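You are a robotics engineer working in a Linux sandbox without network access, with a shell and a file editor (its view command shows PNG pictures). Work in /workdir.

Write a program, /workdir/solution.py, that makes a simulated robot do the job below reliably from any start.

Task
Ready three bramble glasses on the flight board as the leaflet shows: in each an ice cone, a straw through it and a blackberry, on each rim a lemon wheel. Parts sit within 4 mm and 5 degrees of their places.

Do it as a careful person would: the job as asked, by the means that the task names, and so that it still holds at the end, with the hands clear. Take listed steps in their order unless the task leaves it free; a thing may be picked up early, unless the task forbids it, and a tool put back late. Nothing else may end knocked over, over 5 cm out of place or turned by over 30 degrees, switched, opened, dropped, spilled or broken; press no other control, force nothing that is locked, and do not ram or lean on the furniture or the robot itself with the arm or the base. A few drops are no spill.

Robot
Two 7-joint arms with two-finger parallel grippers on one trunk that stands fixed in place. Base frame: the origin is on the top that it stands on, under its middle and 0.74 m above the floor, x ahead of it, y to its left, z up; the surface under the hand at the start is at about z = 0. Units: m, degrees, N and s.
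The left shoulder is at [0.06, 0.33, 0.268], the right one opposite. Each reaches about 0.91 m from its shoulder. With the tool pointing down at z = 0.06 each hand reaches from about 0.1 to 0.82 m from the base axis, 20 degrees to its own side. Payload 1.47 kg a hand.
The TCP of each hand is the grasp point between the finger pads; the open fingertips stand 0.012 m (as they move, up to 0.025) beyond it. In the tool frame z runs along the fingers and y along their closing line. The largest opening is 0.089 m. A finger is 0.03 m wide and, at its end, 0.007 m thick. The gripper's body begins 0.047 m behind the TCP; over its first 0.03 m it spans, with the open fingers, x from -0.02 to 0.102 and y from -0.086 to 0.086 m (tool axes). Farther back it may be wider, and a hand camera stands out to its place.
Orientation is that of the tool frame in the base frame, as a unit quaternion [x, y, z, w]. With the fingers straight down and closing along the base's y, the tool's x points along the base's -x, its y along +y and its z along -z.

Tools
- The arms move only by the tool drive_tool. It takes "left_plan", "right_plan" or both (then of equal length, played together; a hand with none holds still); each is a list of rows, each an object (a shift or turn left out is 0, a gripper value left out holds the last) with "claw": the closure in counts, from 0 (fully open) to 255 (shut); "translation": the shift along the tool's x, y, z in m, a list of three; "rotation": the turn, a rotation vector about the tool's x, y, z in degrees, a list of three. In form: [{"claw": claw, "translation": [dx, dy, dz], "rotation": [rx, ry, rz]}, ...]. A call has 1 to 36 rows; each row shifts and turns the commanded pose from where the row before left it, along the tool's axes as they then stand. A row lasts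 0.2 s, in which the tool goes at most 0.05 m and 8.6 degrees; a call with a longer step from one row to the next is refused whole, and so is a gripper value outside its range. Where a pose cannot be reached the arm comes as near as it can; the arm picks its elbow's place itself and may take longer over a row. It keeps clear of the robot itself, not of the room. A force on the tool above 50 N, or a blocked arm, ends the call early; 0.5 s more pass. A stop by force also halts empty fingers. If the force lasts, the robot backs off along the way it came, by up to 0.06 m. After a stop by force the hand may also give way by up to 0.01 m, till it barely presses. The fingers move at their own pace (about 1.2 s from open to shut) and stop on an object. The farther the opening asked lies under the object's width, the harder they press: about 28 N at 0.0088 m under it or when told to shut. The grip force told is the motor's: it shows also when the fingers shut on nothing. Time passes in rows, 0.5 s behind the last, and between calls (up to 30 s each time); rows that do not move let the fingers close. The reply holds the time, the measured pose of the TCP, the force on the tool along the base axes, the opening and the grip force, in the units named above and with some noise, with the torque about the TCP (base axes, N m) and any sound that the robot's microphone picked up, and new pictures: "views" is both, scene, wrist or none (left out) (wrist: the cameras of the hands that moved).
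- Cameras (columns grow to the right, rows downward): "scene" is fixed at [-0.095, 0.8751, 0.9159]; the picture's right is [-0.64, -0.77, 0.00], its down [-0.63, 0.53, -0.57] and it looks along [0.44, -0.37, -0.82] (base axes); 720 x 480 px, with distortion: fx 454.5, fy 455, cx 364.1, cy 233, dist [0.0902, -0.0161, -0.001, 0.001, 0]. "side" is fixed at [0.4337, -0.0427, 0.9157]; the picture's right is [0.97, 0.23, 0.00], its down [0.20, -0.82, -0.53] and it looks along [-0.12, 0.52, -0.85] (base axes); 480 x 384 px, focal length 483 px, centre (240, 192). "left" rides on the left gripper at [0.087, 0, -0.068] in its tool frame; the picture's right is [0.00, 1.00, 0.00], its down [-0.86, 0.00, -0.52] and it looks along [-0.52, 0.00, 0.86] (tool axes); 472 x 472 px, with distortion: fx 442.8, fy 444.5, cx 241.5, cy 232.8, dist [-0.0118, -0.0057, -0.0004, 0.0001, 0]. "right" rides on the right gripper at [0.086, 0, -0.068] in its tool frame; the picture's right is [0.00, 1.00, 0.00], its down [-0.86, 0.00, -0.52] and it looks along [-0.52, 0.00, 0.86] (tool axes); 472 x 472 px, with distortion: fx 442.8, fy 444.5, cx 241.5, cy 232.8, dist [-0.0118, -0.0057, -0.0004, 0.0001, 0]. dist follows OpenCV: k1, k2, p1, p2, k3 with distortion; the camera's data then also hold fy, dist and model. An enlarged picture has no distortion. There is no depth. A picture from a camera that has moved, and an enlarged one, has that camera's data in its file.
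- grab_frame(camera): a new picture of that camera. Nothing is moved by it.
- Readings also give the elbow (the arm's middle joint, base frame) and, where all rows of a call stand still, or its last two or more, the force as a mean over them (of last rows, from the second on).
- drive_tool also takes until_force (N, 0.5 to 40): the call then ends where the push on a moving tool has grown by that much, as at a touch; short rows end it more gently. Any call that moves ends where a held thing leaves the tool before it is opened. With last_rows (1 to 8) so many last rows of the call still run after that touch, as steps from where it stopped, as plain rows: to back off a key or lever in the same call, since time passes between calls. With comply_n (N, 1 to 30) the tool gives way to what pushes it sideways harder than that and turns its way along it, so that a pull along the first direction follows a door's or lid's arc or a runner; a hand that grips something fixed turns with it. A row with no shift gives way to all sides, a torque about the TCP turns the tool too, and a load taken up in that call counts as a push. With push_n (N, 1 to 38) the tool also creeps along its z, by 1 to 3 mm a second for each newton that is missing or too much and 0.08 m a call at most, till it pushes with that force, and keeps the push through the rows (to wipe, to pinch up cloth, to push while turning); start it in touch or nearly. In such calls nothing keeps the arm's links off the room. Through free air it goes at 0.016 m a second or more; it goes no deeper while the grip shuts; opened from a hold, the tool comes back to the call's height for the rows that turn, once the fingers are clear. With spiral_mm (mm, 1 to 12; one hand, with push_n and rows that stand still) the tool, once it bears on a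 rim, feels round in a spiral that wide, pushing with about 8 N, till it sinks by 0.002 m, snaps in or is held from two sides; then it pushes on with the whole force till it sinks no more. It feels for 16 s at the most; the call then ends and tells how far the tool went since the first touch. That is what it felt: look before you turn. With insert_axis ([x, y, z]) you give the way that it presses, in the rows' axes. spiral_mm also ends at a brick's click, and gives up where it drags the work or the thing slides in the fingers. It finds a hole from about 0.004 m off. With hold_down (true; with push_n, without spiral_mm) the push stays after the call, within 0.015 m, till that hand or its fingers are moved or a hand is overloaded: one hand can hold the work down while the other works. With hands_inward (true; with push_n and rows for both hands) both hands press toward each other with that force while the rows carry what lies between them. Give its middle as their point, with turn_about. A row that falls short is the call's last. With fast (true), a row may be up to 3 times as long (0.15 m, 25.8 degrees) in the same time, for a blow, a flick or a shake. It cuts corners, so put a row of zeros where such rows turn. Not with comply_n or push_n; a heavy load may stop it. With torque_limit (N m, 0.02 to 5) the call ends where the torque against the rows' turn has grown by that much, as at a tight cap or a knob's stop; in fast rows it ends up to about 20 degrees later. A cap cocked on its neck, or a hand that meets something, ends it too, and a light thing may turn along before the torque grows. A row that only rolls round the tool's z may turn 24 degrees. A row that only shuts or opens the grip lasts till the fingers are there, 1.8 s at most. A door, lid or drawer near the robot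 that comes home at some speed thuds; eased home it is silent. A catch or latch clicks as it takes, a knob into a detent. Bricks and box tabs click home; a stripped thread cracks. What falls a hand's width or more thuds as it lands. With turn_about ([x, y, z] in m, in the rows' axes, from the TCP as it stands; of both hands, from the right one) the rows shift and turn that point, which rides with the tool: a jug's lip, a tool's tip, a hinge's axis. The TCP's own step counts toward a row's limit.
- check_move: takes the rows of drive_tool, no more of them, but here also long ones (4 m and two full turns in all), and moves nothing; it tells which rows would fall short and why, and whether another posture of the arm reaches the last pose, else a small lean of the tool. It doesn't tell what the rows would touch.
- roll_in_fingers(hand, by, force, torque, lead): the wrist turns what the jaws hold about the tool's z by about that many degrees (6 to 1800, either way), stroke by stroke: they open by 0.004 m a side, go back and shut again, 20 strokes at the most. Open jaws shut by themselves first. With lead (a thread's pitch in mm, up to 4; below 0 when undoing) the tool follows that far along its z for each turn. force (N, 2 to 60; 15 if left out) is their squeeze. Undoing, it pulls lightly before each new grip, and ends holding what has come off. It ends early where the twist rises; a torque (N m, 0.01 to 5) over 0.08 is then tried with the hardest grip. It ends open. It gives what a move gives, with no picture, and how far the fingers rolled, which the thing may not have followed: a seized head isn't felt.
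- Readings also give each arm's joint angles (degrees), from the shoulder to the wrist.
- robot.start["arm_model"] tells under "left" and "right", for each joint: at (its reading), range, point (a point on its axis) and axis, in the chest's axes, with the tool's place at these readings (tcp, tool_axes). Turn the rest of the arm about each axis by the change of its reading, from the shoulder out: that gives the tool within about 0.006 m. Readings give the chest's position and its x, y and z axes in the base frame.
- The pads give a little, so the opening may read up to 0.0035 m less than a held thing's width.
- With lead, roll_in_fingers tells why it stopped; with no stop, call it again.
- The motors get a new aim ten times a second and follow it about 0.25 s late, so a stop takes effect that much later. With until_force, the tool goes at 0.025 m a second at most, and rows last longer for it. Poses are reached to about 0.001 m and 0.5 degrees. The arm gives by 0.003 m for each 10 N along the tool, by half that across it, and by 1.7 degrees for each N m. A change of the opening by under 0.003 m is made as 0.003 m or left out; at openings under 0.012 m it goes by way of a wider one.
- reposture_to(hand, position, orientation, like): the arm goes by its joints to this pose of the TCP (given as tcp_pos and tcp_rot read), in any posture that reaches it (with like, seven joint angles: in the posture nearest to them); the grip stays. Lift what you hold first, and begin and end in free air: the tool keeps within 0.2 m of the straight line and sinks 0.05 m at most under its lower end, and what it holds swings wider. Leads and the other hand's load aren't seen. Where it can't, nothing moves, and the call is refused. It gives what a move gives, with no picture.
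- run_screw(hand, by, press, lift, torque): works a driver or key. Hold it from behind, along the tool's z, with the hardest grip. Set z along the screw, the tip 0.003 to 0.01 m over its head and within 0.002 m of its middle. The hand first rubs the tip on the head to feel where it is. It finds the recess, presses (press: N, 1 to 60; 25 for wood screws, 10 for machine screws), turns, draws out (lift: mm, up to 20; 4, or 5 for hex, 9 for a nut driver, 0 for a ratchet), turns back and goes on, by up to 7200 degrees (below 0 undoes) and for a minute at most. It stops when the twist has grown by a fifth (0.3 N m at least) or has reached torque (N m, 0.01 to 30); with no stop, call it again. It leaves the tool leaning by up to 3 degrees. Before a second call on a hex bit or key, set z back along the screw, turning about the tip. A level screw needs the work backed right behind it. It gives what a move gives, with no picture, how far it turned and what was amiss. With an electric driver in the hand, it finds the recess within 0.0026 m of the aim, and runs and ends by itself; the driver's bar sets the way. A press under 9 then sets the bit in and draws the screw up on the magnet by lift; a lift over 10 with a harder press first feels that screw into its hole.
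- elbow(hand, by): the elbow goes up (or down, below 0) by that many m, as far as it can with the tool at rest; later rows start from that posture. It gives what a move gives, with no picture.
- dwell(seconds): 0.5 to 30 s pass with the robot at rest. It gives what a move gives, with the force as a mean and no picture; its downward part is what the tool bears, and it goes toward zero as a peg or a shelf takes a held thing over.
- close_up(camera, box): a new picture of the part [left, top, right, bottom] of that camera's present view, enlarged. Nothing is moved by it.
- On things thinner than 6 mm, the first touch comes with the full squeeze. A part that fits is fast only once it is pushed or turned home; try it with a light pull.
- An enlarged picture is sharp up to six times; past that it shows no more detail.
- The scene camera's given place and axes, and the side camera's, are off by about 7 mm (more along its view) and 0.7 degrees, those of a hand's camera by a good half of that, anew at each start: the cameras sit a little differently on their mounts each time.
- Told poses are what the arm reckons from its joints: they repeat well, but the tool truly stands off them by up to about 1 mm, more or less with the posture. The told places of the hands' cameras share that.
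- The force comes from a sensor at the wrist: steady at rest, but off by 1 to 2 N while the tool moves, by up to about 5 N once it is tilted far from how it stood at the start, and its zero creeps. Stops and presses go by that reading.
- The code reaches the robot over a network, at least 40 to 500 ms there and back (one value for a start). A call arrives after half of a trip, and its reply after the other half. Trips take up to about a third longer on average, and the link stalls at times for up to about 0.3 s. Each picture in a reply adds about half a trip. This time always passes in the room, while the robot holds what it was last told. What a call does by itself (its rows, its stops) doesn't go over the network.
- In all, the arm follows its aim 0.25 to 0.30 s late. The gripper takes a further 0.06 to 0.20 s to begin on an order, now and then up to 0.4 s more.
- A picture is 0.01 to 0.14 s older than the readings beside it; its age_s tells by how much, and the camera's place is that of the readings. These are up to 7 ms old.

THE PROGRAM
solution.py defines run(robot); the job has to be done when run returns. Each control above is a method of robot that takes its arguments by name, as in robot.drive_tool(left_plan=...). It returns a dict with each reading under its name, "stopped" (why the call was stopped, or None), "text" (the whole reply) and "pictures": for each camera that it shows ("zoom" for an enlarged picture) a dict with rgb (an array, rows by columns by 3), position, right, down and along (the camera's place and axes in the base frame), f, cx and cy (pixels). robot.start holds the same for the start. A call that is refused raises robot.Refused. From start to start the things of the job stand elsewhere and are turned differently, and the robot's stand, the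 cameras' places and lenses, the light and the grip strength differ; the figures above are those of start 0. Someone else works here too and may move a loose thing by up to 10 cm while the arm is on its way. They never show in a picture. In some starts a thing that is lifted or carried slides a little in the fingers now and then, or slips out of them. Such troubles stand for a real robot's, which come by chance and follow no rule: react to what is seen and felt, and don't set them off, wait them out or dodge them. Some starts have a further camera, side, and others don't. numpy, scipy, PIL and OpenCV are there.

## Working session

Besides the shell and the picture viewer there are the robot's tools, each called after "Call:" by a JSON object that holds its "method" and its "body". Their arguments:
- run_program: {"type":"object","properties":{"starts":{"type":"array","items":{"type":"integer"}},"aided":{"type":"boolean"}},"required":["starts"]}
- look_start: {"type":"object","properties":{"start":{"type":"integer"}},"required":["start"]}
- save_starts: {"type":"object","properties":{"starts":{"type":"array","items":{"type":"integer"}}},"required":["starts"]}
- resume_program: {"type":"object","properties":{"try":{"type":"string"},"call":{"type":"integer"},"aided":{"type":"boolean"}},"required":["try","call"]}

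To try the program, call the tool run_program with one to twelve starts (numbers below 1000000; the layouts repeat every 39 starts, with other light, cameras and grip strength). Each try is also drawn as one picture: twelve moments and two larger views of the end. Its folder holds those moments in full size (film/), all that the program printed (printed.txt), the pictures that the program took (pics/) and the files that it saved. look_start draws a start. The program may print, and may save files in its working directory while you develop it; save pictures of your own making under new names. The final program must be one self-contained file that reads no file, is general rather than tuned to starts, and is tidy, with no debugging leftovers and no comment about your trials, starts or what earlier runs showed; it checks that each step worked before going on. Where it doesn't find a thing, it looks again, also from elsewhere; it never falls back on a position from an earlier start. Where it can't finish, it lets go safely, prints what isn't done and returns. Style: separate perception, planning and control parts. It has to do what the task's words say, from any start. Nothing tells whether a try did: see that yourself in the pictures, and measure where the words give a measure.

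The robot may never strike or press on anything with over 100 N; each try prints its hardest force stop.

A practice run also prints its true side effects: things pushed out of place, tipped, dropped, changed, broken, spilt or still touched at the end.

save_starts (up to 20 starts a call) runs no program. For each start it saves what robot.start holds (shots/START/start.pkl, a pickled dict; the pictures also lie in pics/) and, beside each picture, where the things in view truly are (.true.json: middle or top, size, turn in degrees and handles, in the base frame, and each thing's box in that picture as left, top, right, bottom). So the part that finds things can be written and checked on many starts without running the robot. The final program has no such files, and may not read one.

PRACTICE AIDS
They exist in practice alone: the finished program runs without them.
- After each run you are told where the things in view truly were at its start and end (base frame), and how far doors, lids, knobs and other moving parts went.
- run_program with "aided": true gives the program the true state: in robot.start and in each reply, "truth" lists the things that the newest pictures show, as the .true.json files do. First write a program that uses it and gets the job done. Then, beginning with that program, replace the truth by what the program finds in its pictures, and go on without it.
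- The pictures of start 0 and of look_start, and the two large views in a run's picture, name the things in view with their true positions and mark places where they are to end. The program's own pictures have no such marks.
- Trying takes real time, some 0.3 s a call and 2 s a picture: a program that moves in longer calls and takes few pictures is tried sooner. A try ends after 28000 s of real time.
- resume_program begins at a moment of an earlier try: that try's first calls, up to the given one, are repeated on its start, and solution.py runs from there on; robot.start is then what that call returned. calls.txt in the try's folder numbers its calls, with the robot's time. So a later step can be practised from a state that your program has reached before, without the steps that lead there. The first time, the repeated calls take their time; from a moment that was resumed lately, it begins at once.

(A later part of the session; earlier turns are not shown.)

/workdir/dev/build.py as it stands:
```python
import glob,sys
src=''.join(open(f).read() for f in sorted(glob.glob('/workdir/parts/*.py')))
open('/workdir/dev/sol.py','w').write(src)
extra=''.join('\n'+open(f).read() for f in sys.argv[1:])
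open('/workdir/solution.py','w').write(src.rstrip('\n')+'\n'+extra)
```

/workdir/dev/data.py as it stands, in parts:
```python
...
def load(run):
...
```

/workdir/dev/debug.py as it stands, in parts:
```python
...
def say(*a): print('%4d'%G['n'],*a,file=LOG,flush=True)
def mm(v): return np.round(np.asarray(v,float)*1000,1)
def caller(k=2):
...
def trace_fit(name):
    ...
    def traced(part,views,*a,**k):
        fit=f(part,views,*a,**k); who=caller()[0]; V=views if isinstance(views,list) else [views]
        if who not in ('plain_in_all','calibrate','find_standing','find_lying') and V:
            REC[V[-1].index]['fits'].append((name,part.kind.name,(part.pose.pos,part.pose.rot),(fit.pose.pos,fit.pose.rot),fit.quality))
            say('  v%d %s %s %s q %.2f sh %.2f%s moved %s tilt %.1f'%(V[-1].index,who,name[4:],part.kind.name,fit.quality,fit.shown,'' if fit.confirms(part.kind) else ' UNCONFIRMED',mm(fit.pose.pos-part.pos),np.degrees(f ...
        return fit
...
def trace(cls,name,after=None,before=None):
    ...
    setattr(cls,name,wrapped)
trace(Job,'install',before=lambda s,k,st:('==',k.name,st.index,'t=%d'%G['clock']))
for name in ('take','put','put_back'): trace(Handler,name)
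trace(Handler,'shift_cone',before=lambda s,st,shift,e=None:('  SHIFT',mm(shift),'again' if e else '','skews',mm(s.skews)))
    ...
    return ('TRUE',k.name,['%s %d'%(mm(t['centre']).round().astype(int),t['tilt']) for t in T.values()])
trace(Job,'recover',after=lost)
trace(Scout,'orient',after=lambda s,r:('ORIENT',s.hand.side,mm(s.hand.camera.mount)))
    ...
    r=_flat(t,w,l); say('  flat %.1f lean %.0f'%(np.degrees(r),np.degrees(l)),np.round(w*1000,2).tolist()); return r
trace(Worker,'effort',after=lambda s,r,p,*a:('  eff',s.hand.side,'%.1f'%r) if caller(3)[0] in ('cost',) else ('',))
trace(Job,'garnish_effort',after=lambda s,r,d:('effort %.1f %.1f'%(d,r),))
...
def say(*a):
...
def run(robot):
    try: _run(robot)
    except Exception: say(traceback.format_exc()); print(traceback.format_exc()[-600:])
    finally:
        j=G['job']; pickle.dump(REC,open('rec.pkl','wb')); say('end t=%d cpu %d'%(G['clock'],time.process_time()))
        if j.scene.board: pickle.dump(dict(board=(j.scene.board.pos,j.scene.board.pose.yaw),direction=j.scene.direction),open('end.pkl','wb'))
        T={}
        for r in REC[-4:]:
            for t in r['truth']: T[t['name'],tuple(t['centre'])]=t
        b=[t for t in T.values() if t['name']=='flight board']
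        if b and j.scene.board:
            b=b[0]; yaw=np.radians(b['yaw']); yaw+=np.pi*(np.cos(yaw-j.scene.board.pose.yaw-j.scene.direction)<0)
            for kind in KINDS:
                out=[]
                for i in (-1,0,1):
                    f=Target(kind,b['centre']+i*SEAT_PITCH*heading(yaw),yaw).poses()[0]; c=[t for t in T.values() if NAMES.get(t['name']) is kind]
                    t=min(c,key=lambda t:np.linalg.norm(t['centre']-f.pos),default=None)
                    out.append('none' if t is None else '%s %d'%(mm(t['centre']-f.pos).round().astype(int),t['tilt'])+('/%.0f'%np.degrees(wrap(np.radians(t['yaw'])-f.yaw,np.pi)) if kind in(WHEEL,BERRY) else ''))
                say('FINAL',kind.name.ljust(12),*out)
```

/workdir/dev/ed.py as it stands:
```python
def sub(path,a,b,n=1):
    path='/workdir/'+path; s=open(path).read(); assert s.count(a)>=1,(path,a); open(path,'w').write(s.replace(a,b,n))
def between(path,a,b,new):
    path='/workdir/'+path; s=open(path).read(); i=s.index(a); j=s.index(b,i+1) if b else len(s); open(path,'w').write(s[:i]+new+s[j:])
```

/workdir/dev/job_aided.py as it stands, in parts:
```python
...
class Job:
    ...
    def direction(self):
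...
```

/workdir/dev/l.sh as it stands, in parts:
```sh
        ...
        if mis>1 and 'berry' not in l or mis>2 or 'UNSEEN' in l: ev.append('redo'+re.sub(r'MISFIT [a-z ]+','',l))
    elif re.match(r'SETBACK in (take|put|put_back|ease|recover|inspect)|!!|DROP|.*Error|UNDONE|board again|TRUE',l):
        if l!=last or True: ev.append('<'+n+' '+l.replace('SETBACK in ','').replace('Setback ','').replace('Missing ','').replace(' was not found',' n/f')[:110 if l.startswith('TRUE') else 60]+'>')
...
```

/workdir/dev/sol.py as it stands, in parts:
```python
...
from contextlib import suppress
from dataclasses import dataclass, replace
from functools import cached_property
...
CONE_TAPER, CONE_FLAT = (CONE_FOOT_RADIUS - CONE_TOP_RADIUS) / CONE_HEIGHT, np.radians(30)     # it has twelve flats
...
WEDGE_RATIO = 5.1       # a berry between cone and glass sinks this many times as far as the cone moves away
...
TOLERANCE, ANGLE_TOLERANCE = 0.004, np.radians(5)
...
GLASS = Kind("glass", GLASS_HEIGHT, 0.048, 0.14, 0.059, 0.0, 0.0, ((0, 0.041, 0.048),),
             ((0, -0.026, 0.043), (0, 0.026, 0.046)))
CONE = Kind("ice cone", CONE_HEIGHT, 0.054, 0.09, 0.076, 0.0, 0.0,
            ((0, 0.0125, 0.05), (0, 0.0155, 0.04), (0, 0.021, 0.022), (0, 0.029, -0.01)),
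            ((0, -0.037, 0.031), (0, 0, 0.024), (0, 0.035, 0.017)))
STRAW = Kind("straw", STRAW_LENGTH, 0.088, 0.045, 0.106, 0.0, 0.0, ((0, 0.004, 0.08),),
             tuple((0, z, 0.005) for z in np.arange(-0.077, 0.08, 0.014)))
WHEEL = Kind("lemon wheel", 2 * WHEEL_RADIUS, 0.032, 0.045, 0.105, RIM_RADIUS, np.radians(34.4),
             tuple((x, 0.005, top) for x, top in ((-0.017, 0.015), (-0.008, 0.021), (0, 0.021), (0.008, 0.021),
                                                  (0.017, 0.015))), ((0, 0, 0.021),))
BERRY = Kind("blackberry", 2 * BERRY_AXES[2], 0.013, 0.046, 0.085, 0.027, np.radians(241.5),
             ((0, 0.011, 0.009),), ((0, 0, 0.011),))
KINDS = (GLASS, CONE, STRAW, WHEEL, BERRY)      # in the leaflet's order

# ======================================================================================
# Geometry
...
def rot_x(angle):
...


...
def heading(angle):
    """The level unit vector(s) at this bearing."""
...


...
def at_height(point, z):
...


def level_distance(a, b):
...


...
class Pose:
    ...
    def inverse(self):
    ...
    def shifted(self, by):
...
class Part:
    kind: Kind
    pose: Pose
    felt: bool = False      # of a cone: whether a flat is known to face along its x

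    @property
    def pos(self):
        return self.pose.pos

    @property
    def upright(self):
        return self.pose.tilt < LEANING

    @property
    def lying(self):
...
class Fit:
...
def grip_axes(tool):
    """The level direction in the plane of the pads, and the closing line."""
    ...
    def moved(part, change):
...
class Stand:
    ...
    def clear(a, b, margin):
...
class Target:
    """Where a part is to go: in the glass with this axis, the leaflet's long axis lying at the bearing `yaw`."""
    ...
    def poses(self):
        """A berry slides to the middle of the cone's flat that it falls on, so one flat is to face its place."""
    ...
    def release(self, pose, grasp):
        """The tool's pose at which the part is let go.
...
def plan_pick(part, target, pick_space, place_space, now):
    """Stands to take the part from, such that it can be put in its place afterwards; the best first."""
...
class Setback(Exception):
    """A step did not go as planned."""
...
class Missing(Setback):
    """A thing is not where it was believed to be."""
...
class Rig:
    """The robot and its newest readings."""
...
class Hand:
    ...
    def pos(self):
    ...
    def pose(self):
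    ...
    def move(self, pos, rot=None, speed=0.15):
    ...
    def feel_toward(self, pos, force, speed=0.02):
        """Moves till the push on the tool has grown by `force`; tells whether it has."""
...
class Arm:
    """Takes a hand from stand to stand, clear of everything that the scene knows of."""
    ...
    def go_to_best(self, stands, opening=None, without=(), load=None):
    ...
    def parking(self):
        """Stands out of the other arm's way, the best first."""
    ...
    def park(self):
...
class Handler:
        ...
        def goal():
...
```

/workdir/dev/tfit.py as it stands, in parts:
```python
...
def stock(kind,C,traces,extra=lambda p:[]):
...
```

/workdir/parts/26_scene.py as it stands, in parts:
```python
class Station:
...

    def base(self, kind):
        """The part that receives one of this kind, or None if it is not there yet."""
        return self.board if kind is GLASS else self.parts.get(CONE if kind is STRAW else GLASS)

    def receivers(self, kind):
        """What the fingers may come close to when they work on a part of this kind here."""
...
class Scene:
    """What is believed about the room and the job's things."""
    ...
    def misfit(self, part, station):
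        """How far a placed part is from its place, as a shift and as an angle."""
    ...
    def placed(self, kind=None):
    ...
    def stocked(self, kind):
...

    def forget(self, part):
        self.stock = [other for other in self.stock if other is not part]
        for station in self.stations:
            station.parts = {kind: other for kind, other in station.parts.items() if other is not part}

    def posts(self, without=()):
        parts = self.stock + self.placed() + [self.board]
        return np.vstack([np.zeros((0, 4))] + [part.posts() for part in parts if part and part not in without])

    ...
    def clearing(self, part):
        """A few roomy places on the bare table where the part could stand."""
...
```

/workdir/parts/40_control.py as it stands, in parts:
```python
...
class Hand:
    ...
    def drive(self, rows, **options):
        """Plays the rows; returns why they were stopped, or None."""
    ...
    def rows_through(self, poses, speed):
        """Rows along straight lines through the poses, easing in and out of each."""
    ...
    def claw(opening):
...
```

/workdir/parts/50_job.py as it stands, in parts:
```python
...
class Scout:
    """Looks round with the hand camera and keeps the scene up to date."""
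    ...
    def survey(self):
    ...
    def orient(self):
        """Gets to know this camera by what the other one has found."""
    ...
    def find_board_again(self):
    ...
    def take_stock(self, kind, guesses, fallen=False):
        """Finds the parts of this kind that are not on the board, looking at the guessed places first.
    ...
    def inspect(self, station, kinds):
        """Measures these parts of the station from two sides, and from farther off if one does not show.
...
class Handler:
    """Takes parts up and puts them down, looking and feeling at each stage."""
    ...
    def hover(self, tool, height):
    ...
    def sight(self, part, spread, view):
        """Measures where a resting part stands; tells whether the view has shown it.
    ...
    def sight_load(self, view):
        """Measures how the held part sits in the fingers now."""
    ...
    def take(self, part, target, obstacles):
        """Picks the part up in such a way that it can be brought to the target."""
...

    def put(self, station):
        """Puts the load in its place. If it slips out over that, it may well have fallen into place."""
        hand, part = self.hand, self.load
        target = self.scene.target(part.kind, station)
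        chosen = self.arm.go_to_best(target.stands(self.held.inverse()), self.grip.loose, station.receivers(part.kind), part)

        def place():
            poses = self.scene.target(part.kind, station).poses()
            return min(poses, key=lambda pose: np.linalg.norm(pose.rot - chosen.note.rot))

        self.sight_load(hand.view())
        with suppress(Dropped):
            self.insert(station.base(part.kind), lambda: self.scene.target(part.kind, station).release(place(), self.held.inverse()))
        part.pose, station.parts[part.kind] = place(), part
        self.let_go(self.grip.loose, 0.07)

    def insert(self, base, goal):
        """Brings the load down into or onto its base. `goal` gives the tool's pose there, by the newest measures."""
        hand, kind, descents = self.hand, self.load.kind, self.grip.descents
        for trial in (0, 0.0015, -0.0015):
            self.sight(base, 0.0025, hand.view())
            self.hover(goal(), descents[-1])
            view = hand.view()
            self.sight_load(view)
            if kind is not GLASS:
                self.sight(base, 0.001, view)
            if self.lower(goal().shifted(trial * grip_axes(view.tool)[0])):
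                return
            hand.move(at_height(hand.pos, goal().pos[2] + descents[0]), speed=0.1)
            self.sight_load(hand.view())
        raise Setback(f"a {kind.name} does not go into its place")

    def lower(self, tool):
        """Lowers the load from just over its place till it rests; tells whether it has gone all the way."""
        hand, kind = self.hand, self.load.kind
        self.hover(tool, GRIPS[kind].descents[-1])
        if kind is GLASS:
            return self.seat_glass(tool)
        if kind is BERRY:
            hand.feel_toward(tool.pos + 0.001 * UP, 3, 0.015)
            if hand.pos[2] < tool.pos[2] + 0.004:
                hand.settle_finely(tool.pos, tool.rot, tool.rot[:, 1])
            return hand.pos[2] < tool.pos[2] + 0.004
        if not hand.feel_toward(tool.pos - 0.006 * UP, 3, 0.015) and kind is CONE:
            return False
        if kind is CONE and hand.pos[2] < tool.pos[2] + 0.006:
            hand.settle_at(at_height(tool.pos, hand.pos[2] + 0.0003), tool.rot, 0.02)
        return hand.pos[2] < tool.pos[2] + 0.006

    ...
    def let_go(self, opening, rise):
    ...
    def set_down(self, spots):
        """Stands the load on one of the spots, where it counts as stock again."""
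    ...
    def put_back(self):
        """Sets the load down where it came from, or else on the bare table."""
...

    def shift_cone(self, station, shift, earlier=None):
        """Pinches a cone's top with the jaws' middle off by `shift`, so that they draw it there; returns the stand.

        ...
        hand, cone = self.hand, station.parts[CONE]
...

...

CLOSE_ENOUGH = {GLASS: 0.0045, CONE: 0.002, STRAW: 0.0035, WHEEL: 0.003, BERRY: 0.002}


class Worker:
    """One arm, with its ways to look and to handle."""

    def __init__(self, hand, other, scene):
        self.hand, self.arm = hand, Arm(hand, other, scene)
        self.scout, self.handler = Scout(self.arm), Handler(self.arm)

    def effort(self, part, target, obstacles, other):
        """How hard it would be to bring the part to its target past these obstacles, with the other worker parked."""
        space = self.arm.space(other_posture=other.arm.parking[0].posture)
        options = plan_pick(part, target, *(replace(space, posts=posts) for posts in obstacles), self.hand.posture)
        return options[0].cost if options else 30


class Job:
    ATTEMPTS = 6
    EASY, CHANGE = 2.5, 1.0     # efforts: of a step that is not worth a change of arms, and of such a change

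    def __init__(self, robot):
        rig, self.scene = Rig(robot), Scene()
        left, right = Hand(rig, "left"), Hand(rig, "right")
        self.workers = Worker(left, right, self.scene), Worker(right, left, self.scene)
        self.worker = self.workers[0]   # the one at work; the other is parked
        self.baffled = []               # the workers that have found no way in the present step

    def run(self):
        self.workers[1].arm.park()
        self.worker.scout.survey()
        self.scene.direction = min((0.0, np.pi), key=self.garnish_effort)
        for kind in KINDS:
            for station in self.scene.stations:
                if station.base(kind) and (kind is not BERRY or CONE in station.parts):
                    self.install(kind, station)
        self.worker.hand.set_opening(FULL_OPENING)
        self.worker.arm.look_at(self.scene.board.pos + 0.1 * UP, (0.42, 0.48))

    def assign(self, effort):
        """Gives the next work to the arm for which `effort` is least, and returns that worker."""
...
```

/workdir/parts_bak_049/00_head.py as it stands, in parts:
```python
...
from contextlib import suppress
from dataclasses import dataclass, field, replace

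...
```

```bash
cd /workdir; cat > /tmp/e4.py <<'E'
import sys; sys.path.insert(0,'/workdir/dev')
from ed import *
sub('parts/00_head.py','from dataclasses import dataclass, replace','from dataclasses import dataclass, field, replace')
sub('parts/00_head.py','''KINDS = (GLASS, CONE, STRAW, WHEEL, BERRY)      # in the leaflet's order
''','''KINDS = (GLASS, CONE, STRAW, WHEEL, BERRY)      # in the leaflet's order
RESTS_ON = {GLASS: (), CONE: (GLASS,), STRAW: (GLASS, CONE), WHEEL: (GLASS,), BERRY: (GLASS, CONE)}
''')
sub('parts/10_geometry.py','''    felt: bool = False      # of a cone: whether a flat is known to face along its x
''','''    felt: bool = False      # of a cone: whether a flat is known to face along its x
    checked: bool = False   # whether it was seen to be in its place
    baffled: list = field(default_factory=list)     # the sides whose arms have found no way with it
''')
sub('parts/26_scene.py','''    def base(self, kind):
        """The part that receives one of this kind, or None if it is not there yet."""
        return self.board if kind is GLASS else self.parts.get(CONE if kind is STRAW else GLASS)
''','''    def awaits(self, kind):
        """Whether a part of this kind is still to be placed or checked, has its support, and supports nothing."""
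        return (not (kind in self.parts and self.parts[kind].checked) and all(k in self.parts for k in RESTS_ON[kind])
                and not any(kind in RESTS_ON[k] for k in self.parts))

    def base(self, kind):
        """The part that receives one of this kind."""
        return self.board if kind is GLASS else self.parts[CONE if kind is STRAW else GLASS]
''')
sub('parts/26_scene.py','''    def forget(self, part):
        self.stock = [other for other in self.stock if other is not part]
        for station in self.stations:
            station.parts = {kind: other for kind, other in station.parts.items() if other is not part}
''','''    def forget(self, part):
        """The part is no longer where it was; nor is what rested on it."""
        self.stock = [other for other in self.stock if other is not part]
        for station in self.stations:
            if station.parts.get(part.kind) is part:
                station.parts = {kind: other for kind, other in station.parts.items()
                                 if part.kind not in (kind, *RESTS_ON[kind])}
''')
between('parts/50_job.py','    def put(self, station):','    def lower(self, tool):','''    def put(self, station):
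        """Puts the load in its place. If it slips out over that, it may well have fallen into place."""
        part, kind = self.load, self.load.kind
        stands = self.scene.target(kind, station).stands(self.held.inverse())
        chosen = self.arm.go_to_best(stands, self.grip.loose, station.receivers(kind), part).note

        def place():
            return min(self.scene.target(kind, station).poses(), key=lambda pose: np.linalg.norm(pose.rot - chosen.rot))

        with suppress(Dropped):
            self.insert(station.base(kind), lambda: self.scene.target(kind, station).release(place(), self.held.inverse()))
        part.pose, station.parts[kind] = place(), part
        self.let_go(self.grip.loose, 0.07)

    def insert(self, base, goal):
        """Brings the load down into or onto its base. `goal` gives the tool's pose there, by the newest measures."""
        hand, kind, descents = self.hand, self.load.kind, self.grip.descents
        for trial in (0, 0.0015, -0.0015):
            view = hand.view()
            self.sight_load(view)
            self.sight(base, 0.0025, view)
            self.hover(goal(), descents[-1])
            view = hand.view()
            self.sight_load(view)
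            if kind is not GLASS:
                self.sight(base, 0.001, view)
            if self.lower(goal().shifted(trial * grip_axes(view.tool)[0])):
                return
            hand.move(at_height(hand.pos, goal().pos[2] + descents[0]), speed=0.1)
        raise Setback(f"a {kind.name} does not go into its place")

''')
sub('parts/50_job.py','''    def shift_cone(self, station, shift, earlier=None):''','''    def abandon(self):
        """The last resort: lowers the load till it touches something, and lets go."""
        self.hand.feel_toward(at_height(self.hand.pos, 0.025), 3)
        self.let_go(self.grip.wide, 0.1)

    def shift_cone(self, station, shift, earlier=None):''')
between('parts/50_job.py','CLOSE_ENOUGH = {',None,'''CLOSE_ENOUGH = {GLASS: 0.0045, CONE: 0.002, STRAW: 0.0035, WHEEL: 0.003, BERRY: 0.002}


class Worker:
    """One arm, with its ways to look and to handle."""

    def __init__(self, hand, other, scene):
        self.hand, self.arm = hand, Arm(hand, other, scene)
        self.scout, self.handler = Scout(self.arm), Handler(self.arm)

    def effort(self, part, target, obstacles, other):
        """How hard it would be to bring the part to its target past these obstacles, with the other worker parked."""
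        space = self.arm.space(other_posture=other.arm.parking[0].posture)
        options = plan_pick(part, target, *(replace(space, posts=posts) for posts in obstacles), self.hand.posture)
        return options[0].cost + 10 * part.baffled.count(self.hand.side) if options else np.inf


class Job:
    ATTEMPTS = 12               # at one step, its checks included
    EASY, CHANGE = 2.5, 1.0     # efforts: of a step that is not worth a change of arms, and of such a change

    def __init__(self, robot):
        rig, self.scene = Rig(robot), Scene()
        left, right = Hand(rig, "left"), Hand(rig, "right")
        self.workers = Worker(left, right, self.scene), Worker(right, left, self.scene)
        self.worker, self.idle = self.workers       # one is at work, the other is parked
        self.attempts = Counter()

    def run(self):
        self.idle.arm.park()
        self.worker.scout.survey()
        self.scene.direction = min((0.0, np.pi), key=self.garnish_effort)
        self.work()
        self.review()
        self.work()

    def garnish_effort(self, direction):
        """How hard the garnish would be to place with the leaflet's long axis in this direction."""
        scene = self.scene
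        total, yaw = 0.0, scene.board.pose.yaw + direction
        for kind, station in product((WHEEL, BERRY), scene.stations):
            part = self.choose(kind, station)
            if part is None:
                continue
            built = [Part(k, Target(k, s.seat, yaw).poses()[0]).posts() for s in scene.stations
                     for k in KINDS[:KINDS.index(kind)] if s is not station or k not in (GLASS, CONE)]
            posts = np.vstack(built + [p.posts() for p in scene.stocked(WHEEL) + scene.stocked(BERRY) if p is not part])
            total += min(30, *(worker.effort(part, Target(kind, station.seat, yaw), (posts, posts), idle)
                               for worker, idle in (self.workers, self.workers[::-1])))
        return total

    def choose(self, kind, station):
        """The nearest part in stock; one that has fallen or is hard to get at waits till the last."""
        return min(self.scene.stocked(kind), default=None,
                   key=lambda part: (len(part.baffled) // 2, not part.upright, level_distance(part.pos, station.seat)))

    def next_step(self):
        return next(((kind, station) for kind, station in product(KINDS, self.scene.stations)
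                     if station.awaits(kind) and self.attempts[kind, station] < self.ATTEMPTS), None)

    def work(self):
        """Always works at the first step, in the leaflet's order, that has not been seen to be done."""
        for kind, station in iter(self.next_step, None):
            self.attempts[kind, station] += 1
            part = station.parts.get(kind) or self.choose(kind, station)
            try:
                if part is None:
                    self.attempts[kind, station] += self.ATTEMPTS // 2
                    self.search(kind, [])
                elif kind in station.parts and self.check(part, station):
                    part.checked = True
                elif self.attempts[kind, station] < self.ATTEMPTS:
                    self.bring(part, station)
            except Setback as setback:
                self.recover(setback, part, station)

    def change_arms(self):
        self.worker.arm.park()
        self.worker, self.idle = self.idle, self.worker

    def assign(self, part, target, obstacles):
        """Gives the work to the arm that has it easiest; tells whether one of them can do it at all."""
        effort = self.worker.effort(part, target, obstacles, self.idle)
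        if effort > self.EASY and self.idle.effort(part, target, obstacles, self.worker) + self.CHANGE < effort:
            self.change_arms()
        elif effort == np.inf:
            return False
        if not self.worker.scout.oriented:
            self.worker.scout.orient()
        return True

    def bring(self, part, station):
        """Takes the part to its place; or to a clearing, if it needs a new grip before it can go there."""
        target, obstacles = self.scene.target(part.kind, station), self.scene.obstacles(part, station)
        direct = part.kind is STRAW or not part.lying and len(part.baffled) < 2
        if direct and self.assign(part, target, obstacles):
            self.worker.handler.take(part, target, obstacles)
            self.worker.handler.put(station)
            return
        spots, obstacles = self.scene.clearing(part), (obstacles[0], self.scene.posts([part]))
        if part.kind is STRAW or not self.assign(part, spots, obstacles):
            raise NoWay
        self.worker.handler.take(part, spots, obstacles)
        self.worker.handler.set_down(spots)
        part.baffled.clear()

    def check(self, part, station):
        """Measures a placed part and does its fine work; tells whether it can stay where it is."""
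        kind = part.kind
        if part in self.worker.scout.inspect(station, [CONE, kind] if kind in (STRAW, BERRY) else [kind]):
            raise Missing(kind, part)
        if kind is BERRY:
            self.let_berry_down(station)
            return True
        shift, angle = self.scene.misfit(part, station)
        allowed = CLOSE_ENOUGH[kind] + 0.0002 * max(self.attempts[kind, station] - 2, 0)
        good = np.linalg.norm(shift) < allowed and angle < 1.4 * ANGLE_TOLERANCE
        if good and kind is STRAW and BERRY not in station.parts:
            self.true_cone(station)
        return good

    def true_cone(self, station):
        """A berry's height hangs on the cone's place, to a fraction of a millimetre."""
        for _ in range(4):
            error = at_height(self.scene.misfit(station.parts[CONE], station)[0], 0)
            if abs(error @ heading(self.scene.yaw + BERRY.bearing)) < 0.0005 and np.linalg.norm(error) < 0.0012:
                return
            self.worker.handler.shift_cone(station, -error)
            self.worker.scout.inspect(station, [STRAW, CONE])

    def let_berry_down(self, station):
        """Draws the cone away from a berry that sits too high; by the next pair of flats, clear of the lemon wheel.

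        A berry cannot be raised again, so the first and least exact draw stops short."""
        away, pinch = heading(self.scene.yaw + BERRY.bearing + np.pi + CONE_FLAT), None
        for _ in range(5):
            excess = self.scene.misfit(station.parts[BERRY], station)[0][2]
            if excess < CLOSE_ENOUGH[BERRY]:
                return
            sink = excess - (0.0003 if pinch else 0.9 * CLOSE_ENOUGH[BERRY])
            pinch = self.worker.handler.shift_cone(station, sink / WEDGE_RATIO / np.cos(CONE_FLAT) * away, pinch)
            if station.parts[BERRY] in self.worker.scout.inspect(station, [CONE, BERRY]):
                return

    def recover(self, setback, part, station):
        """Deals with a setback, and with those that come up in doing so."""
        for _ in range(4):
            try:
                self.free_hand(isinstance(setback, Dropped))
                if isinstance(setback, NoWay) and part:
                    self.try_otherwise(part)
                elif isinstance(setback, Missing) and setback.part is not part:
                    self.find_station_again(station)
                elif isinstance(setback, (Missing, Dropped)) and part:
                    self.find_again(part)
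                return
            except Setback as latest:
                setback = latest
        if self.worker.handler.load:
            raise setback

    def free_hand(self, dropped):
        handler, hand = self.worker.handler, self.worker.hand
        if handler.load and not dropped:
            handler.put_back()
            return
        if handler.load:
            handler.load.pose = hand.pose @ handler.held
        handler.let_go(max(hand.opening + 0.01 * (hand.squeeze > 0.3), 0.016), 0.03)

    def try_otherwise(self, part):
        """After an arm has found no way: the other arm is to try, and a lying straw by its other end."""
        part.baffled.append(self.worker.hand.side)
        if part.kind is STRAW and part.lying:
            part.pose = Pose(part.pos, part.pose.rot @ rot_x(np.pi))
        elif part in self.scene.placed():
            self.change_arms()
            if not self.worker.scout.oriented:
                self.worker.scout.orient()

    def find_station_again(self, station):
        """What was to receive a part is not where it was: the board may have been moved."""
        scout = self.worker.scout
        scout.find_board_again()
        if GLASS in station.parts:
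            for part in scout.inspect(station, [kind for kind in (GLASS, CONE) if kind in station.parts]):
                self.scene.forget(part)

    def find_again(self, part):
        """Looks for a part where it was last believed to be, and back along the way it was carried."""
        origin = self.worker.handler.origin
        guesses = [part.pos]
        if part in self.scene.stock:
            self.scene.empty_places.append(part.pos)
        elif origin:
            guesses += [origin.pos, (origin.pos + part.pos) / 2]
        self.scene.forget(part)
        self.search(part.kind, guesses)

    def search(self, kind, guesses):
        """Takes stock anew, with the arm that overlooks the job's side of the table."""
        if self.worker is not self.workers[0]:
            self.change_arms()
        self.worker.scout.take_stock(kind, guesses + [part.pos for part in self.scene.stocked(kind)], fallen=True)

    def review(self):
        """Looks at each finished glass once more, in case later work has disturbed it."""
        for station in self.scene.stations:
            kinds = [kind for kind in (CONE, STRAW, WHEEL) if kind in station.parts]
            unseen = self.worker.scout.inspect(station, kinds) if kinds else []
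            for part in (station.parts[kind] for kind in kinds):
                part.checked &= part not in unseen and self.within_tolerance(part, station)

    def within_tolerance(self, part, station):
        shift, angle = self.scene.misfit(part, station)
        return np.linalg.norm(shift) < TOLERANCE and (part.kind is BERRY or angle < 1.4 * ANGLE_TOLERANCE)

    def withdraw(self):
        """Lets go of what is still held, and takes the hand away."""
        with suppress(Setback):
            if self.worker.handler.load:
                self.worker.handler.abandon()
        with suppress(Setback):
            self.worker.arm.park()

    def undone(self):
        """What is not done, in words."""
        if not self.scene.stations:
            return ["everything"]
        lines = []
        for (number, station), kind in product(enumerate(self.scene.stations, 1), KINDS):
            part = station.parts.get(kind)
            if part is None:
                lines.append(f"the {kind.name} of seat {number} is missing")
            elif not part.checked or not self.within_tolerance(part, station):
                lines.append(f"the {kind.name} of seat {number} is not seen to be in its place")
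        return lines


def run(robot):
    job = Job(robot)
    try:
        job.run()
    except Exception as error:      # whatever it is, the hand must not be left holding something
        print(f"Stopped early: {error}.")
    job.withdraw()
    undone = job.undone()
    print(f"Not done: {'; '.join(undone)}." if undone else "All three glasses are ready.")
''')
# debug
sub('dev/debug.py',"trace(Job,'install',before=lambda s,k,st:('==',k.name,st.index,'t=%d'%G['clock']))\n","""_next=Job.next_step
def next_step(self):
    r=_next(self)
    if r and r!=G.get('step'): say('==',r[0].name,r[1].index,'t=%d'%G['clock'])
    G['step']=r; return r
Job.next_step=next_step
trace(Job,'review',before=lambda s:('== review t=%d'%G['clock'],))
trace(Scout,'examine',after=lambda s,r,p:('  EXAMINED',r,mm(p.pos),'tilt %.0f'%np.degrees(p.pose.tilt),'lying' if p.lying else ''))
trace(Handler,'set_down',after=lambda s,r,sp:('  SETDOWN',mm(s.scene.stock[-1].pos),'tilt %.0f'%np.degrees(s.scene.stock[-1].pose.tilt)))
_jrun=Job.run
def jrun(self):
    try: _jrun(self)
    except Exception: say('Error',traceback.format_exc()); print(traceback.format_exc()[-600:]); raise
Job.run=jrun
""")
sub('dev/debug.py',"for name in ('take','put','put_back'): trace(Handler,name)","for name in ('take','put','insert'): trace(Handler,name)\ntrace(Job,'check'); trace(Job,'bring')")
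sub('dev/debug.py',"trace(Job,'recover',after=lost)","trace(Job,'search',after=lost)")
sub('dev/debug.py',"'find_standing','find_lying')","'find_standing','find_fallen','fit_fallen')")
sub('dev/debug.py',"if caller(3)[0] in ('cost',)","if caller(3)[0] in ('assign',)")
sub('dev/debug.py',"for r in REC[-4:]:","for r in REC[-8:]:")
sub('dev/debug.py',"j=G['job']; pickle","j=G['job']; say('UNDONE',j.undone()) if j.undone() else 0; pickle")
sub('dev/l.sh',"SETBACK in (take|put|put_back|ease|recover|inspect)|!!|DROP|","SETBACK in (bring|check|insert|set_down|search)|SETDOWN|EXAMINED|!!|DROP|")
E
python3 /tmp/e4.py; python3 dev/build.py dev/debug.py; python3 -m pyflakes dev/sol.py 2>&1 | head; python3 -c "import sys; sys.path.insert(0,'dev'); import sol"; grep -l "board again" runs/*/log.txt; grep -h -c "n/f\|was not found" runs/0[45]*/log.txt | tr '\n' ' '
```

```text
python3.13: No module named pyflakes
runs/039_start8/log.txt
0 0 12 8 2 0 1 0 0 7 0 0 0 0 0 1 1 1 0 0 0 0 0 0 1 1 1 0 0 0 
```

```bash
cd /workdir; cat > /tmp/e5.py <<'E'
import sys; sys.path.insert(0,'/workdir/dev')
from ed import *
sub('parts/50_job.py','''                    self.attempts[kind, station] += self.ATTEMPTS // 2
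                    self.search(kind, [])
''','''                    self.search(kind, [])
                    self.attempts[kind, station] += 0 if self.scene.stocked(kind) else self.ATTEMPTS // 2
''')
E
python3 /tmp/e5.py; cat > dev/slip.py <<'E'

DROP={STRAW:(1,3),WHEEL:(1,3),BERRY:(1,)}
_put=Handler.put; G['puts']=Counter()
def put(self,station):
    k=self.load.kind; G['puts'][k]+=1; hand=self.hand
    if G['puts'][k] in DROP.get(k,()):
        rng=np.random.default_rng(int(hand.pos[0]*1e5)); p=hand.pos; d=at_height(station.seat-p,0); d*=rng.uniform(.15,.4)
        q=at_height(p,max(p[2],{STRAW:.31,CONE:.24,GLASS:.22}.get(k,.21)))
        rows=hand.rows_through([(q,hand.rot),(q+d,hand.rot)],.12); rows[-3]['claw']=Hand.claw(self.grip.wide)
        say('DROP test',k.name,mm(q+d)); hand.drive(rows+[{}]*8); raise Dropped
    return _put(self,station)
Handler.put=put
E
python3 dev/build.py dev/debug.py dev/slip.py
```

```text
(no output)
```

Call:
{"method": "run_program", "body": {"starts": [0,34], "aided": true}}

```text
start 0: the program ran to its end; ended at 1940 s after 1613 calls; force stops 0; side effects: none; picture: runs/055_start0/film.png
truly, at the start (base frame, m): flight board middle [0.223, 0.578, 0.009], turned 133.0 degrees; serving glass middle [0.193, 0.843, 0.048], turned 82.0 degrees; ice cone middle [0.28, 0.293, 0.054], turned -88.0 degrees; purple straw middle [0.425, 0.192, 0.088], turned -90.0 degrees; garnish blackberry middle [0.459, 0.494, 0.013], turned -10.0 degrees; lemon wheel middle [0.443, 0.65, 0.032], turned 27.0 degrees; serving glass middle [0.465, 0.779, 0.048], turned 56.0 degrees; ice cone middle [0.37, 0.295, 0.054], turned -18.0 degrees; purple straw middle [0.47, 0.192, 0.088], turned -90.0 degrees; garnish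 blackberry middle [0.459, 0.448, 0.013], turned -1.0 degrees; lemon wheel middle [0.464, 0.61, 0.032], turned 27.0 degrees; serving glass middle [0.328, 0.805, 0.048], turned -157.0 degrees; ice cone middle [0.46, 0.298, 0.054], turned 52.0 degrees; purple straw middle [0.515, 0.192, 0.088], turned -90.0 degrees; garnish blackberry middle [0.459, 0.402, 0.013], turned 8.0 degrees; lemon wheel middle [0.484, 0.57, 0.032], turned 27.0 degrees
truly, at the end (base frame, m): flight board middle [0.223, 0.578, 0.009], turned 133.0 degrees; serving glass middle [0.222, 0.579, 0.059], turned 80.0 degrees; ice cone middle [0.297, 0.498, 0.076], turned -89.0 degrees; purple straw middle [0.371, 0.303, 0.015], turned -155.0 degrees; garnish blackberry middle [0.173, 0.665, 0.087], turned -71.0 degrees; lemon wheel middle [0.184, 0.588, 0.105], turned -12.0 degrees; serving glass middle [0.147, 0.658, 0.059], turned 152.0 degrees; ice cone middle [0.222, 0.579, 0.076], turned 30.0 degrees; purple straw middle [0.297, 0.499, 0.106], turned -18.0 degrees; garnish blackberry middle [0.323, 0.506, 0.086], turned -74.0 degrees; lemon wheel middle [0.258, 0.506, 0.105], turned 168.0 degrees; serving glass middle [0.297, 0.498, 0.059], turned 171.0 degrees; ice cone middle [0.147, 0.658, 0.076], turned 89.0 degrees; purple straw middle [0.223, 0.579, 0.106], turned 81.0 degrees; garnish blackberry middle [0.247, 0.586, 0.083], turned 106.0 degrees; lemon wheel middle [0.109, 0.666, 0.105], turned -12.0 degrees
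Not done: the straw of seat 3 is missing.

start 34: the program ran to its end; ended at 2684 s after 1902 calls; force stops 0; side effects: fl straw0 broken; picture: runs/055_start34/film.png
truly, at the start (base frame, m): flight board middle [0.149, 0.166, 0.009], turned 2.0 degrees; serving glass middle [0.174, 0.021, 0.048], turned 62.0 degrees; ice cone middle [0.144, -0.175, 0.054], turned -87.0 degrees; purple straw middle [0.308, -0.32, 0.088], turned -72.0 degrees; garnish blackberry middle [0.419, 0.061, 0.013], turned 1.0 degrees; lemon wheel middle [0.449, 0.235, 0.032], turned 0.0 degrees; serving glass middle [0.333, 0.319, 0.048], turned 42.0 degrees; ice cone middle [0.234, -0.17, 0.054], turned -17.0 degrees; purple straw middle [0.35, -0.306, 0.088], turned -72.0 degrees; garnish blackberry middle [0.427, 0.016, 0.013], turned 10.0 degrees; lemon wheel middle [0.449, 0.19, 0.032], turned 0.0 degrees; serving glass middle [0.296, 0.459, 0.048], turned 39.0 degrees; ice cone middle [0.323, -0.164, 0.054], turned 53.0 degrees; purple straw middle [0.393, -0.292, 0.088], turned -72.0 degrees; garnish blackberry middle [0.436, -0.029, 0.013], turned 19.0 degrees; lemon wheel middle [0.449, 0.145, 0.032], turned 0.0 degrees
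truly, at the end (base frame, m): flight board middle [0.149, 0.166, 0.009], turned 2.0 degrees; serving glass middle [0.04, 0.161, 0.059], turned -57.0 degrees; ice cone middle [0.04, 0.157, 0.076], turned 109.0 degrees; purple straw middle [0.04, 0.156, 0.105], turned 74.0 degrees; garnish blackberry middle [0.419, 0.062, 0.013], turned 1.0 degrees; lemon wheel middle [0.009, 0.138, 0.105], turned -144.0 degrees; serving glass middle [0.151, 0.165, 0.059], turned 48.0 degrees; ice cone middle [0.151, 0.168, 0.076], turned 79.0 degrees; purple straw middle [0.152, 0.167, 0.106], turned -117.0 degrees; garnish blackberry middle [0.059, 0.059, 0.008], turned 135.0 degrees; lemon wheel middle [0.12, 0.141, 0.105], turned 37.0 degrees; serving glass middle [0.257, 0.17, 0.059], turned -49.0 degrees; ice cone middle [0.258, 0.172, 0.076], turned 78.0 degrees; purple straw middle [0.259, 0.172, 0.106], turned 32.0 degrees; garnish blackberry middle [0.051, 0.186, 0.067], turned -24.0 degrees; lemon wheel middle [0.42, 0.045, 0.018], turned -177.0 degrees
Not done: the ice cone of seat 1 is not seen to be in its place; the blackberry of seat 1 is not seen to be in its place; the blackberry of seat 2 is missing; the lemon wheel of seat 3 is missing; the blackberry of seat 3 is missing.
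```

```bash
cd /workdir; dev/l.sh 055
```

```text
## 055_start0
408 straw -1: <430 DROP test straw [387.5 282.9 310.]> <431 !! drive_tool None ['heard: thud'] [387.5 282.4 310.1]> <431 bring Dropped a part has slipped out of the fingers> <441 EXAMINED True [370.7 302.5 12.8] tilt 87 lying> <449 EXAMINED False [385.7 272.5 16.] tilt 90 lying> <453 TRUE straw ['[371 303 15] 90', '[470 192 88] 0', '[515 192 88] 0']> redo[-0.7 -0.3 -0.5] 1 ice cone [-0.2 0.1 -0.3] 0
511 straw 0: <532 DROP test straw [424.5 309. 310.]> <533 !! drive_tool None ['heard: thud'] [424.9 309.8 310.1]> <533 bring Dropped a part has slipped out of the fingers> <543 EXAMINED True [370.8 302.9 14.4] tilt 90 lying> <547 EXAMINED True [418.7 371.4 11.6] tilt 84 lying> <547 TRUE straw ['[371 303 15] 90', '[298 499 106] 0', '[419 371 11] 96']> redo[1.5 -0.1 -0.1] 0 straw [-0.8 0.6 0.] 0 UNSEEN ['straw'] ...11 more
730 straw 1: <730 bring NoWay the arm finds no way there> <732 bring NoWay the arm finds no way there> <734 bring NoWay the arm finds no way there> <736 bring NoWay the arm finds no way there> <738 bring NoWay the arm finds no way there> <740 bring NoWay the arm finds no way there> <742 bring NoWay the arm finds no way there> ...4 more
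752 lemon wheel -1: <775 DROP test lemon wheel [434.8 550.3 210.]> <776 !! drive_tool None ['heard: thud'] [434.6 550.5 209.3]> <776 bring Dropped a part has slipped out of the fingers> <786 EXAMINED True [372.8 554.6 3.5] tilt 90 lying> <790 TRUE lemon wheel ['[443 650 32] 0', '[464 610 32] 0', '[373 555 4] 90']>
830 lemon wheel 0: <852 DROP test lemon wheel [364.2 624.8 210.]> <853 !! drive_tool None ['heard: thud'] [363.8 624.5 209.4]> <853 bring Dropped a part has slipped out of the fingers> <863 EXAMINED True [372.9 554.6 3.5] tilt 90 lying> <867 EXAMINED True [393.5 633.6 21.] tilt 2> <867 TRUE lemon wheel ['[394 633 21] 0', '[258 506 105] 3', '[373 555 4] 90']>
909 lemon wheel 1: <1180 SETDOWN [280. 820. 21.] tilt 15>
1216 blackberry -1: <1266 DROP test blackberry [402.1 495. 210.]> <1267 !! drive_tool None ['heard: thud'] [401.6 494.6 208.8]> <1267 bring Dropped a part has slipped out of the fingers> <1273 TRUE blackberry ['[459 494 13] 0', '[459 448 13] 0', '[459 402 13] 0', '[459 494 104] 0', '[527 484 8] 62']>
1385 blackberry 0: redo[0. -0.7 -0.2] 0 blackberry [-0.5 -0.3 -2.] 15
1477 blackberry 1: <1494 bring a blackberry n/f> <1501 TRUE blackberry ['[527 484 8] 62', '[323 506 86] 25', '[247 586 83] 19']>
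1598 review: redo[0.2 -0.7 -0.3] 0 straw [0.9 1.4 -0.5] 1 lemon wheel [0.2 -0.1 0.2] 1 redo[0.6 -0.1 -0.5] 0 lemon wheel [0.4 -0.3 -0.2] 1 <1613 UNDONE ['the straw of seat 3 is missing']>
end t=1940 cpu 111
FINAL straw [-1 1 0] 0 [0 1 0] 180 [75 -79 0] 180
## 055_start34
460 straw -1: <480 DROP test straw [250.8 -214.7 310.]> <481 bring Dropped a part has slipped out of the fingers> <491 EXAMINED True [311.2 -321.6 86.8] tilt 4> <495 EXAMINED True [351.5 -305. 87.5] tilt 0> <499 TRUE straw ['[310 -323 88] 4', '[350 -306 88] 0', '[393 -292 88] 0']>
544 straw 0: <567 DROP test straw [270.9 -117.5 310.]> <568 bring Dropped a part has slipped out of the fingers> <569 !! drive_tool None ['heard: thud'] [351.4 -302.6 278.5]> <576 EXAMINED False [394.5 -289.9 82.9] tilt 1> <580 TRUE straw ['[41 164 106] 0', '[350 -306 173] 0', '[393 -292 88] 0', '[350 -305 88] 0']> redo[1.3 -1.1 -0.2] 0 ice cone [0.2 -1.1 0.6] 0 redo[0.8 -0.5 -0.9] 1 ice cone [0.2 0.6 0.2] 0 ...1 more
682 straw 1: redo[1.2 0.6 -0.7] 0 ice cone [0. -0.1 0.2] 0
754 lemon wheel -1: <779 DROP test lemon wheel [296.9 151.8 210.]> <780 !! drive_tool None ['heard: thud'] [296.4 152. 210.]> <780 bring Dropped a part has slipped out of the fingers> <790 EXAMINED True [449.3 235.1 32.3] tilt 4> <794 EXAMINED True [448.5 189.6 32.6] tilt 4> <798 EXAMINED True [425.4 156.2 25.1] tilt 72> <798 TRUE lemon wheel ['[449 235 32] 0', '[449 190 32] 0', '[425 155 25] 72']> ...3 more
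852 lemon wheel 0: <905 SETDOWN [240. -60. 21.] tilt 15> <925 DROP test lemon wheel [199.1 7.1 210.]> <926 !! drive_tool None ['heard: thud'] [199.6 7.5 209.6]> <926 bring Dropped a part has slipped out of the fingers> <939 EXAMINED True [200.9 -35.5 3.5] tilt 90 lying> <951 EXAMINED False [403.8 71. 3.5] tilt 90 lying> <955 TRUE lemon wheel ['[9 138 105] 3', '[449 190 32] 0', '[200 -36 4] 90']>
1001 lemon wheel 1: <1105 bring Dropped a part has slipped out of the fingers> <1106 !! drive_tool None ['heard: thud'] [204.3 -44.3 118.]> <1115 EXAMINED True [200.5 -34.8 3.5] tilt 90 lying> <1115 TRUE lemon wheel ['[9 138 105] 3', '[120 141 105] 3', '[200 -36 4] 90', '[200 -36 94] 90', '[200 -35 4] 90']> <1208 bring Dropped a part has slipped out of the fingers> <1258 EXAMINED False [337. -209. 30.1] tilt 35> <1265 EXAMINED False [316.6 -240.8 23.1] tilt 136 lying> ...13 more
1386 blackberry -1: <1401 bring a blackberry n/f> <1418 !! reposture_to stopped (left hand): the arm was blocked (up> <1418 EXAMINED False [0.7 213.6 8.5] tilt 0> <1433 EXAMINED False [308.2 125.6 8.5] tilt 0> <1437 EXAMINED False [418.3 62. 11.2] tilt 0> <1441 EXAMINED False [421.6 61.4 8.5] tilt 0> <1451 EXAMINED False [638.3 297. 46.9] tilt 0> ...29 more
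1834 blackberry 0: <1834 bring NoWay the arm finds no way there> <1836 bring NoWay the arm finds no way there> <1838 bring NoWay the arm finds no way there> <1840 bring NoWay the arm finds no way there> <1842 bring NoWay the arm finds no way there> <1844 bring NoWay the arm finds no way there> <1846 bring NoWay the arm finds no way there> ...4 more
1856 blackberry 1: <1856 bring NoWay the arm finds no way there> <1858 bring NoWay the arm finds no way there> <1860 bring NoWay the arm finds no way there> <1862 bring NoWay the arm finds no way there> <1864 bring NoWay the arm finds no way there> <1866 bring NoWay the arm finds no way there> <1868 bring NoWay the arm finds no way there> ...4 more
1878 review: <1883 !! reposture_to stopped (left hand): the arm was blocked (up> redo[-0. 0.2 -0.] 0 straw [0.5 -0.1 -0.8] 1 lemon wheel [0.8 -0.6 -0.] 1 redo[-0. -0.1 0.6] 0 straw [2. 0.3 -0.5] 1 <1902 UNDONE ['the ice cone of seat 1 is not seen to be in its pla>
end t=2683 cpu 317
FINAL ice cone [-1 2 0] 0 [2 2 0] 0 [1 -5 0] 0
FINAL straw [0 2 0] 0 [3 1 0] 0 [1 -6 -1] 2
FINAL lemon wheel [-107 -5 0] 3/1 [3 -2 0] 3/1 [2 -1 0] 3/-0
FINAL blackberry [148 -132 -72] 0/27 [-110 -4 -18] 28/2 [0 0 -18] 28/2
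```

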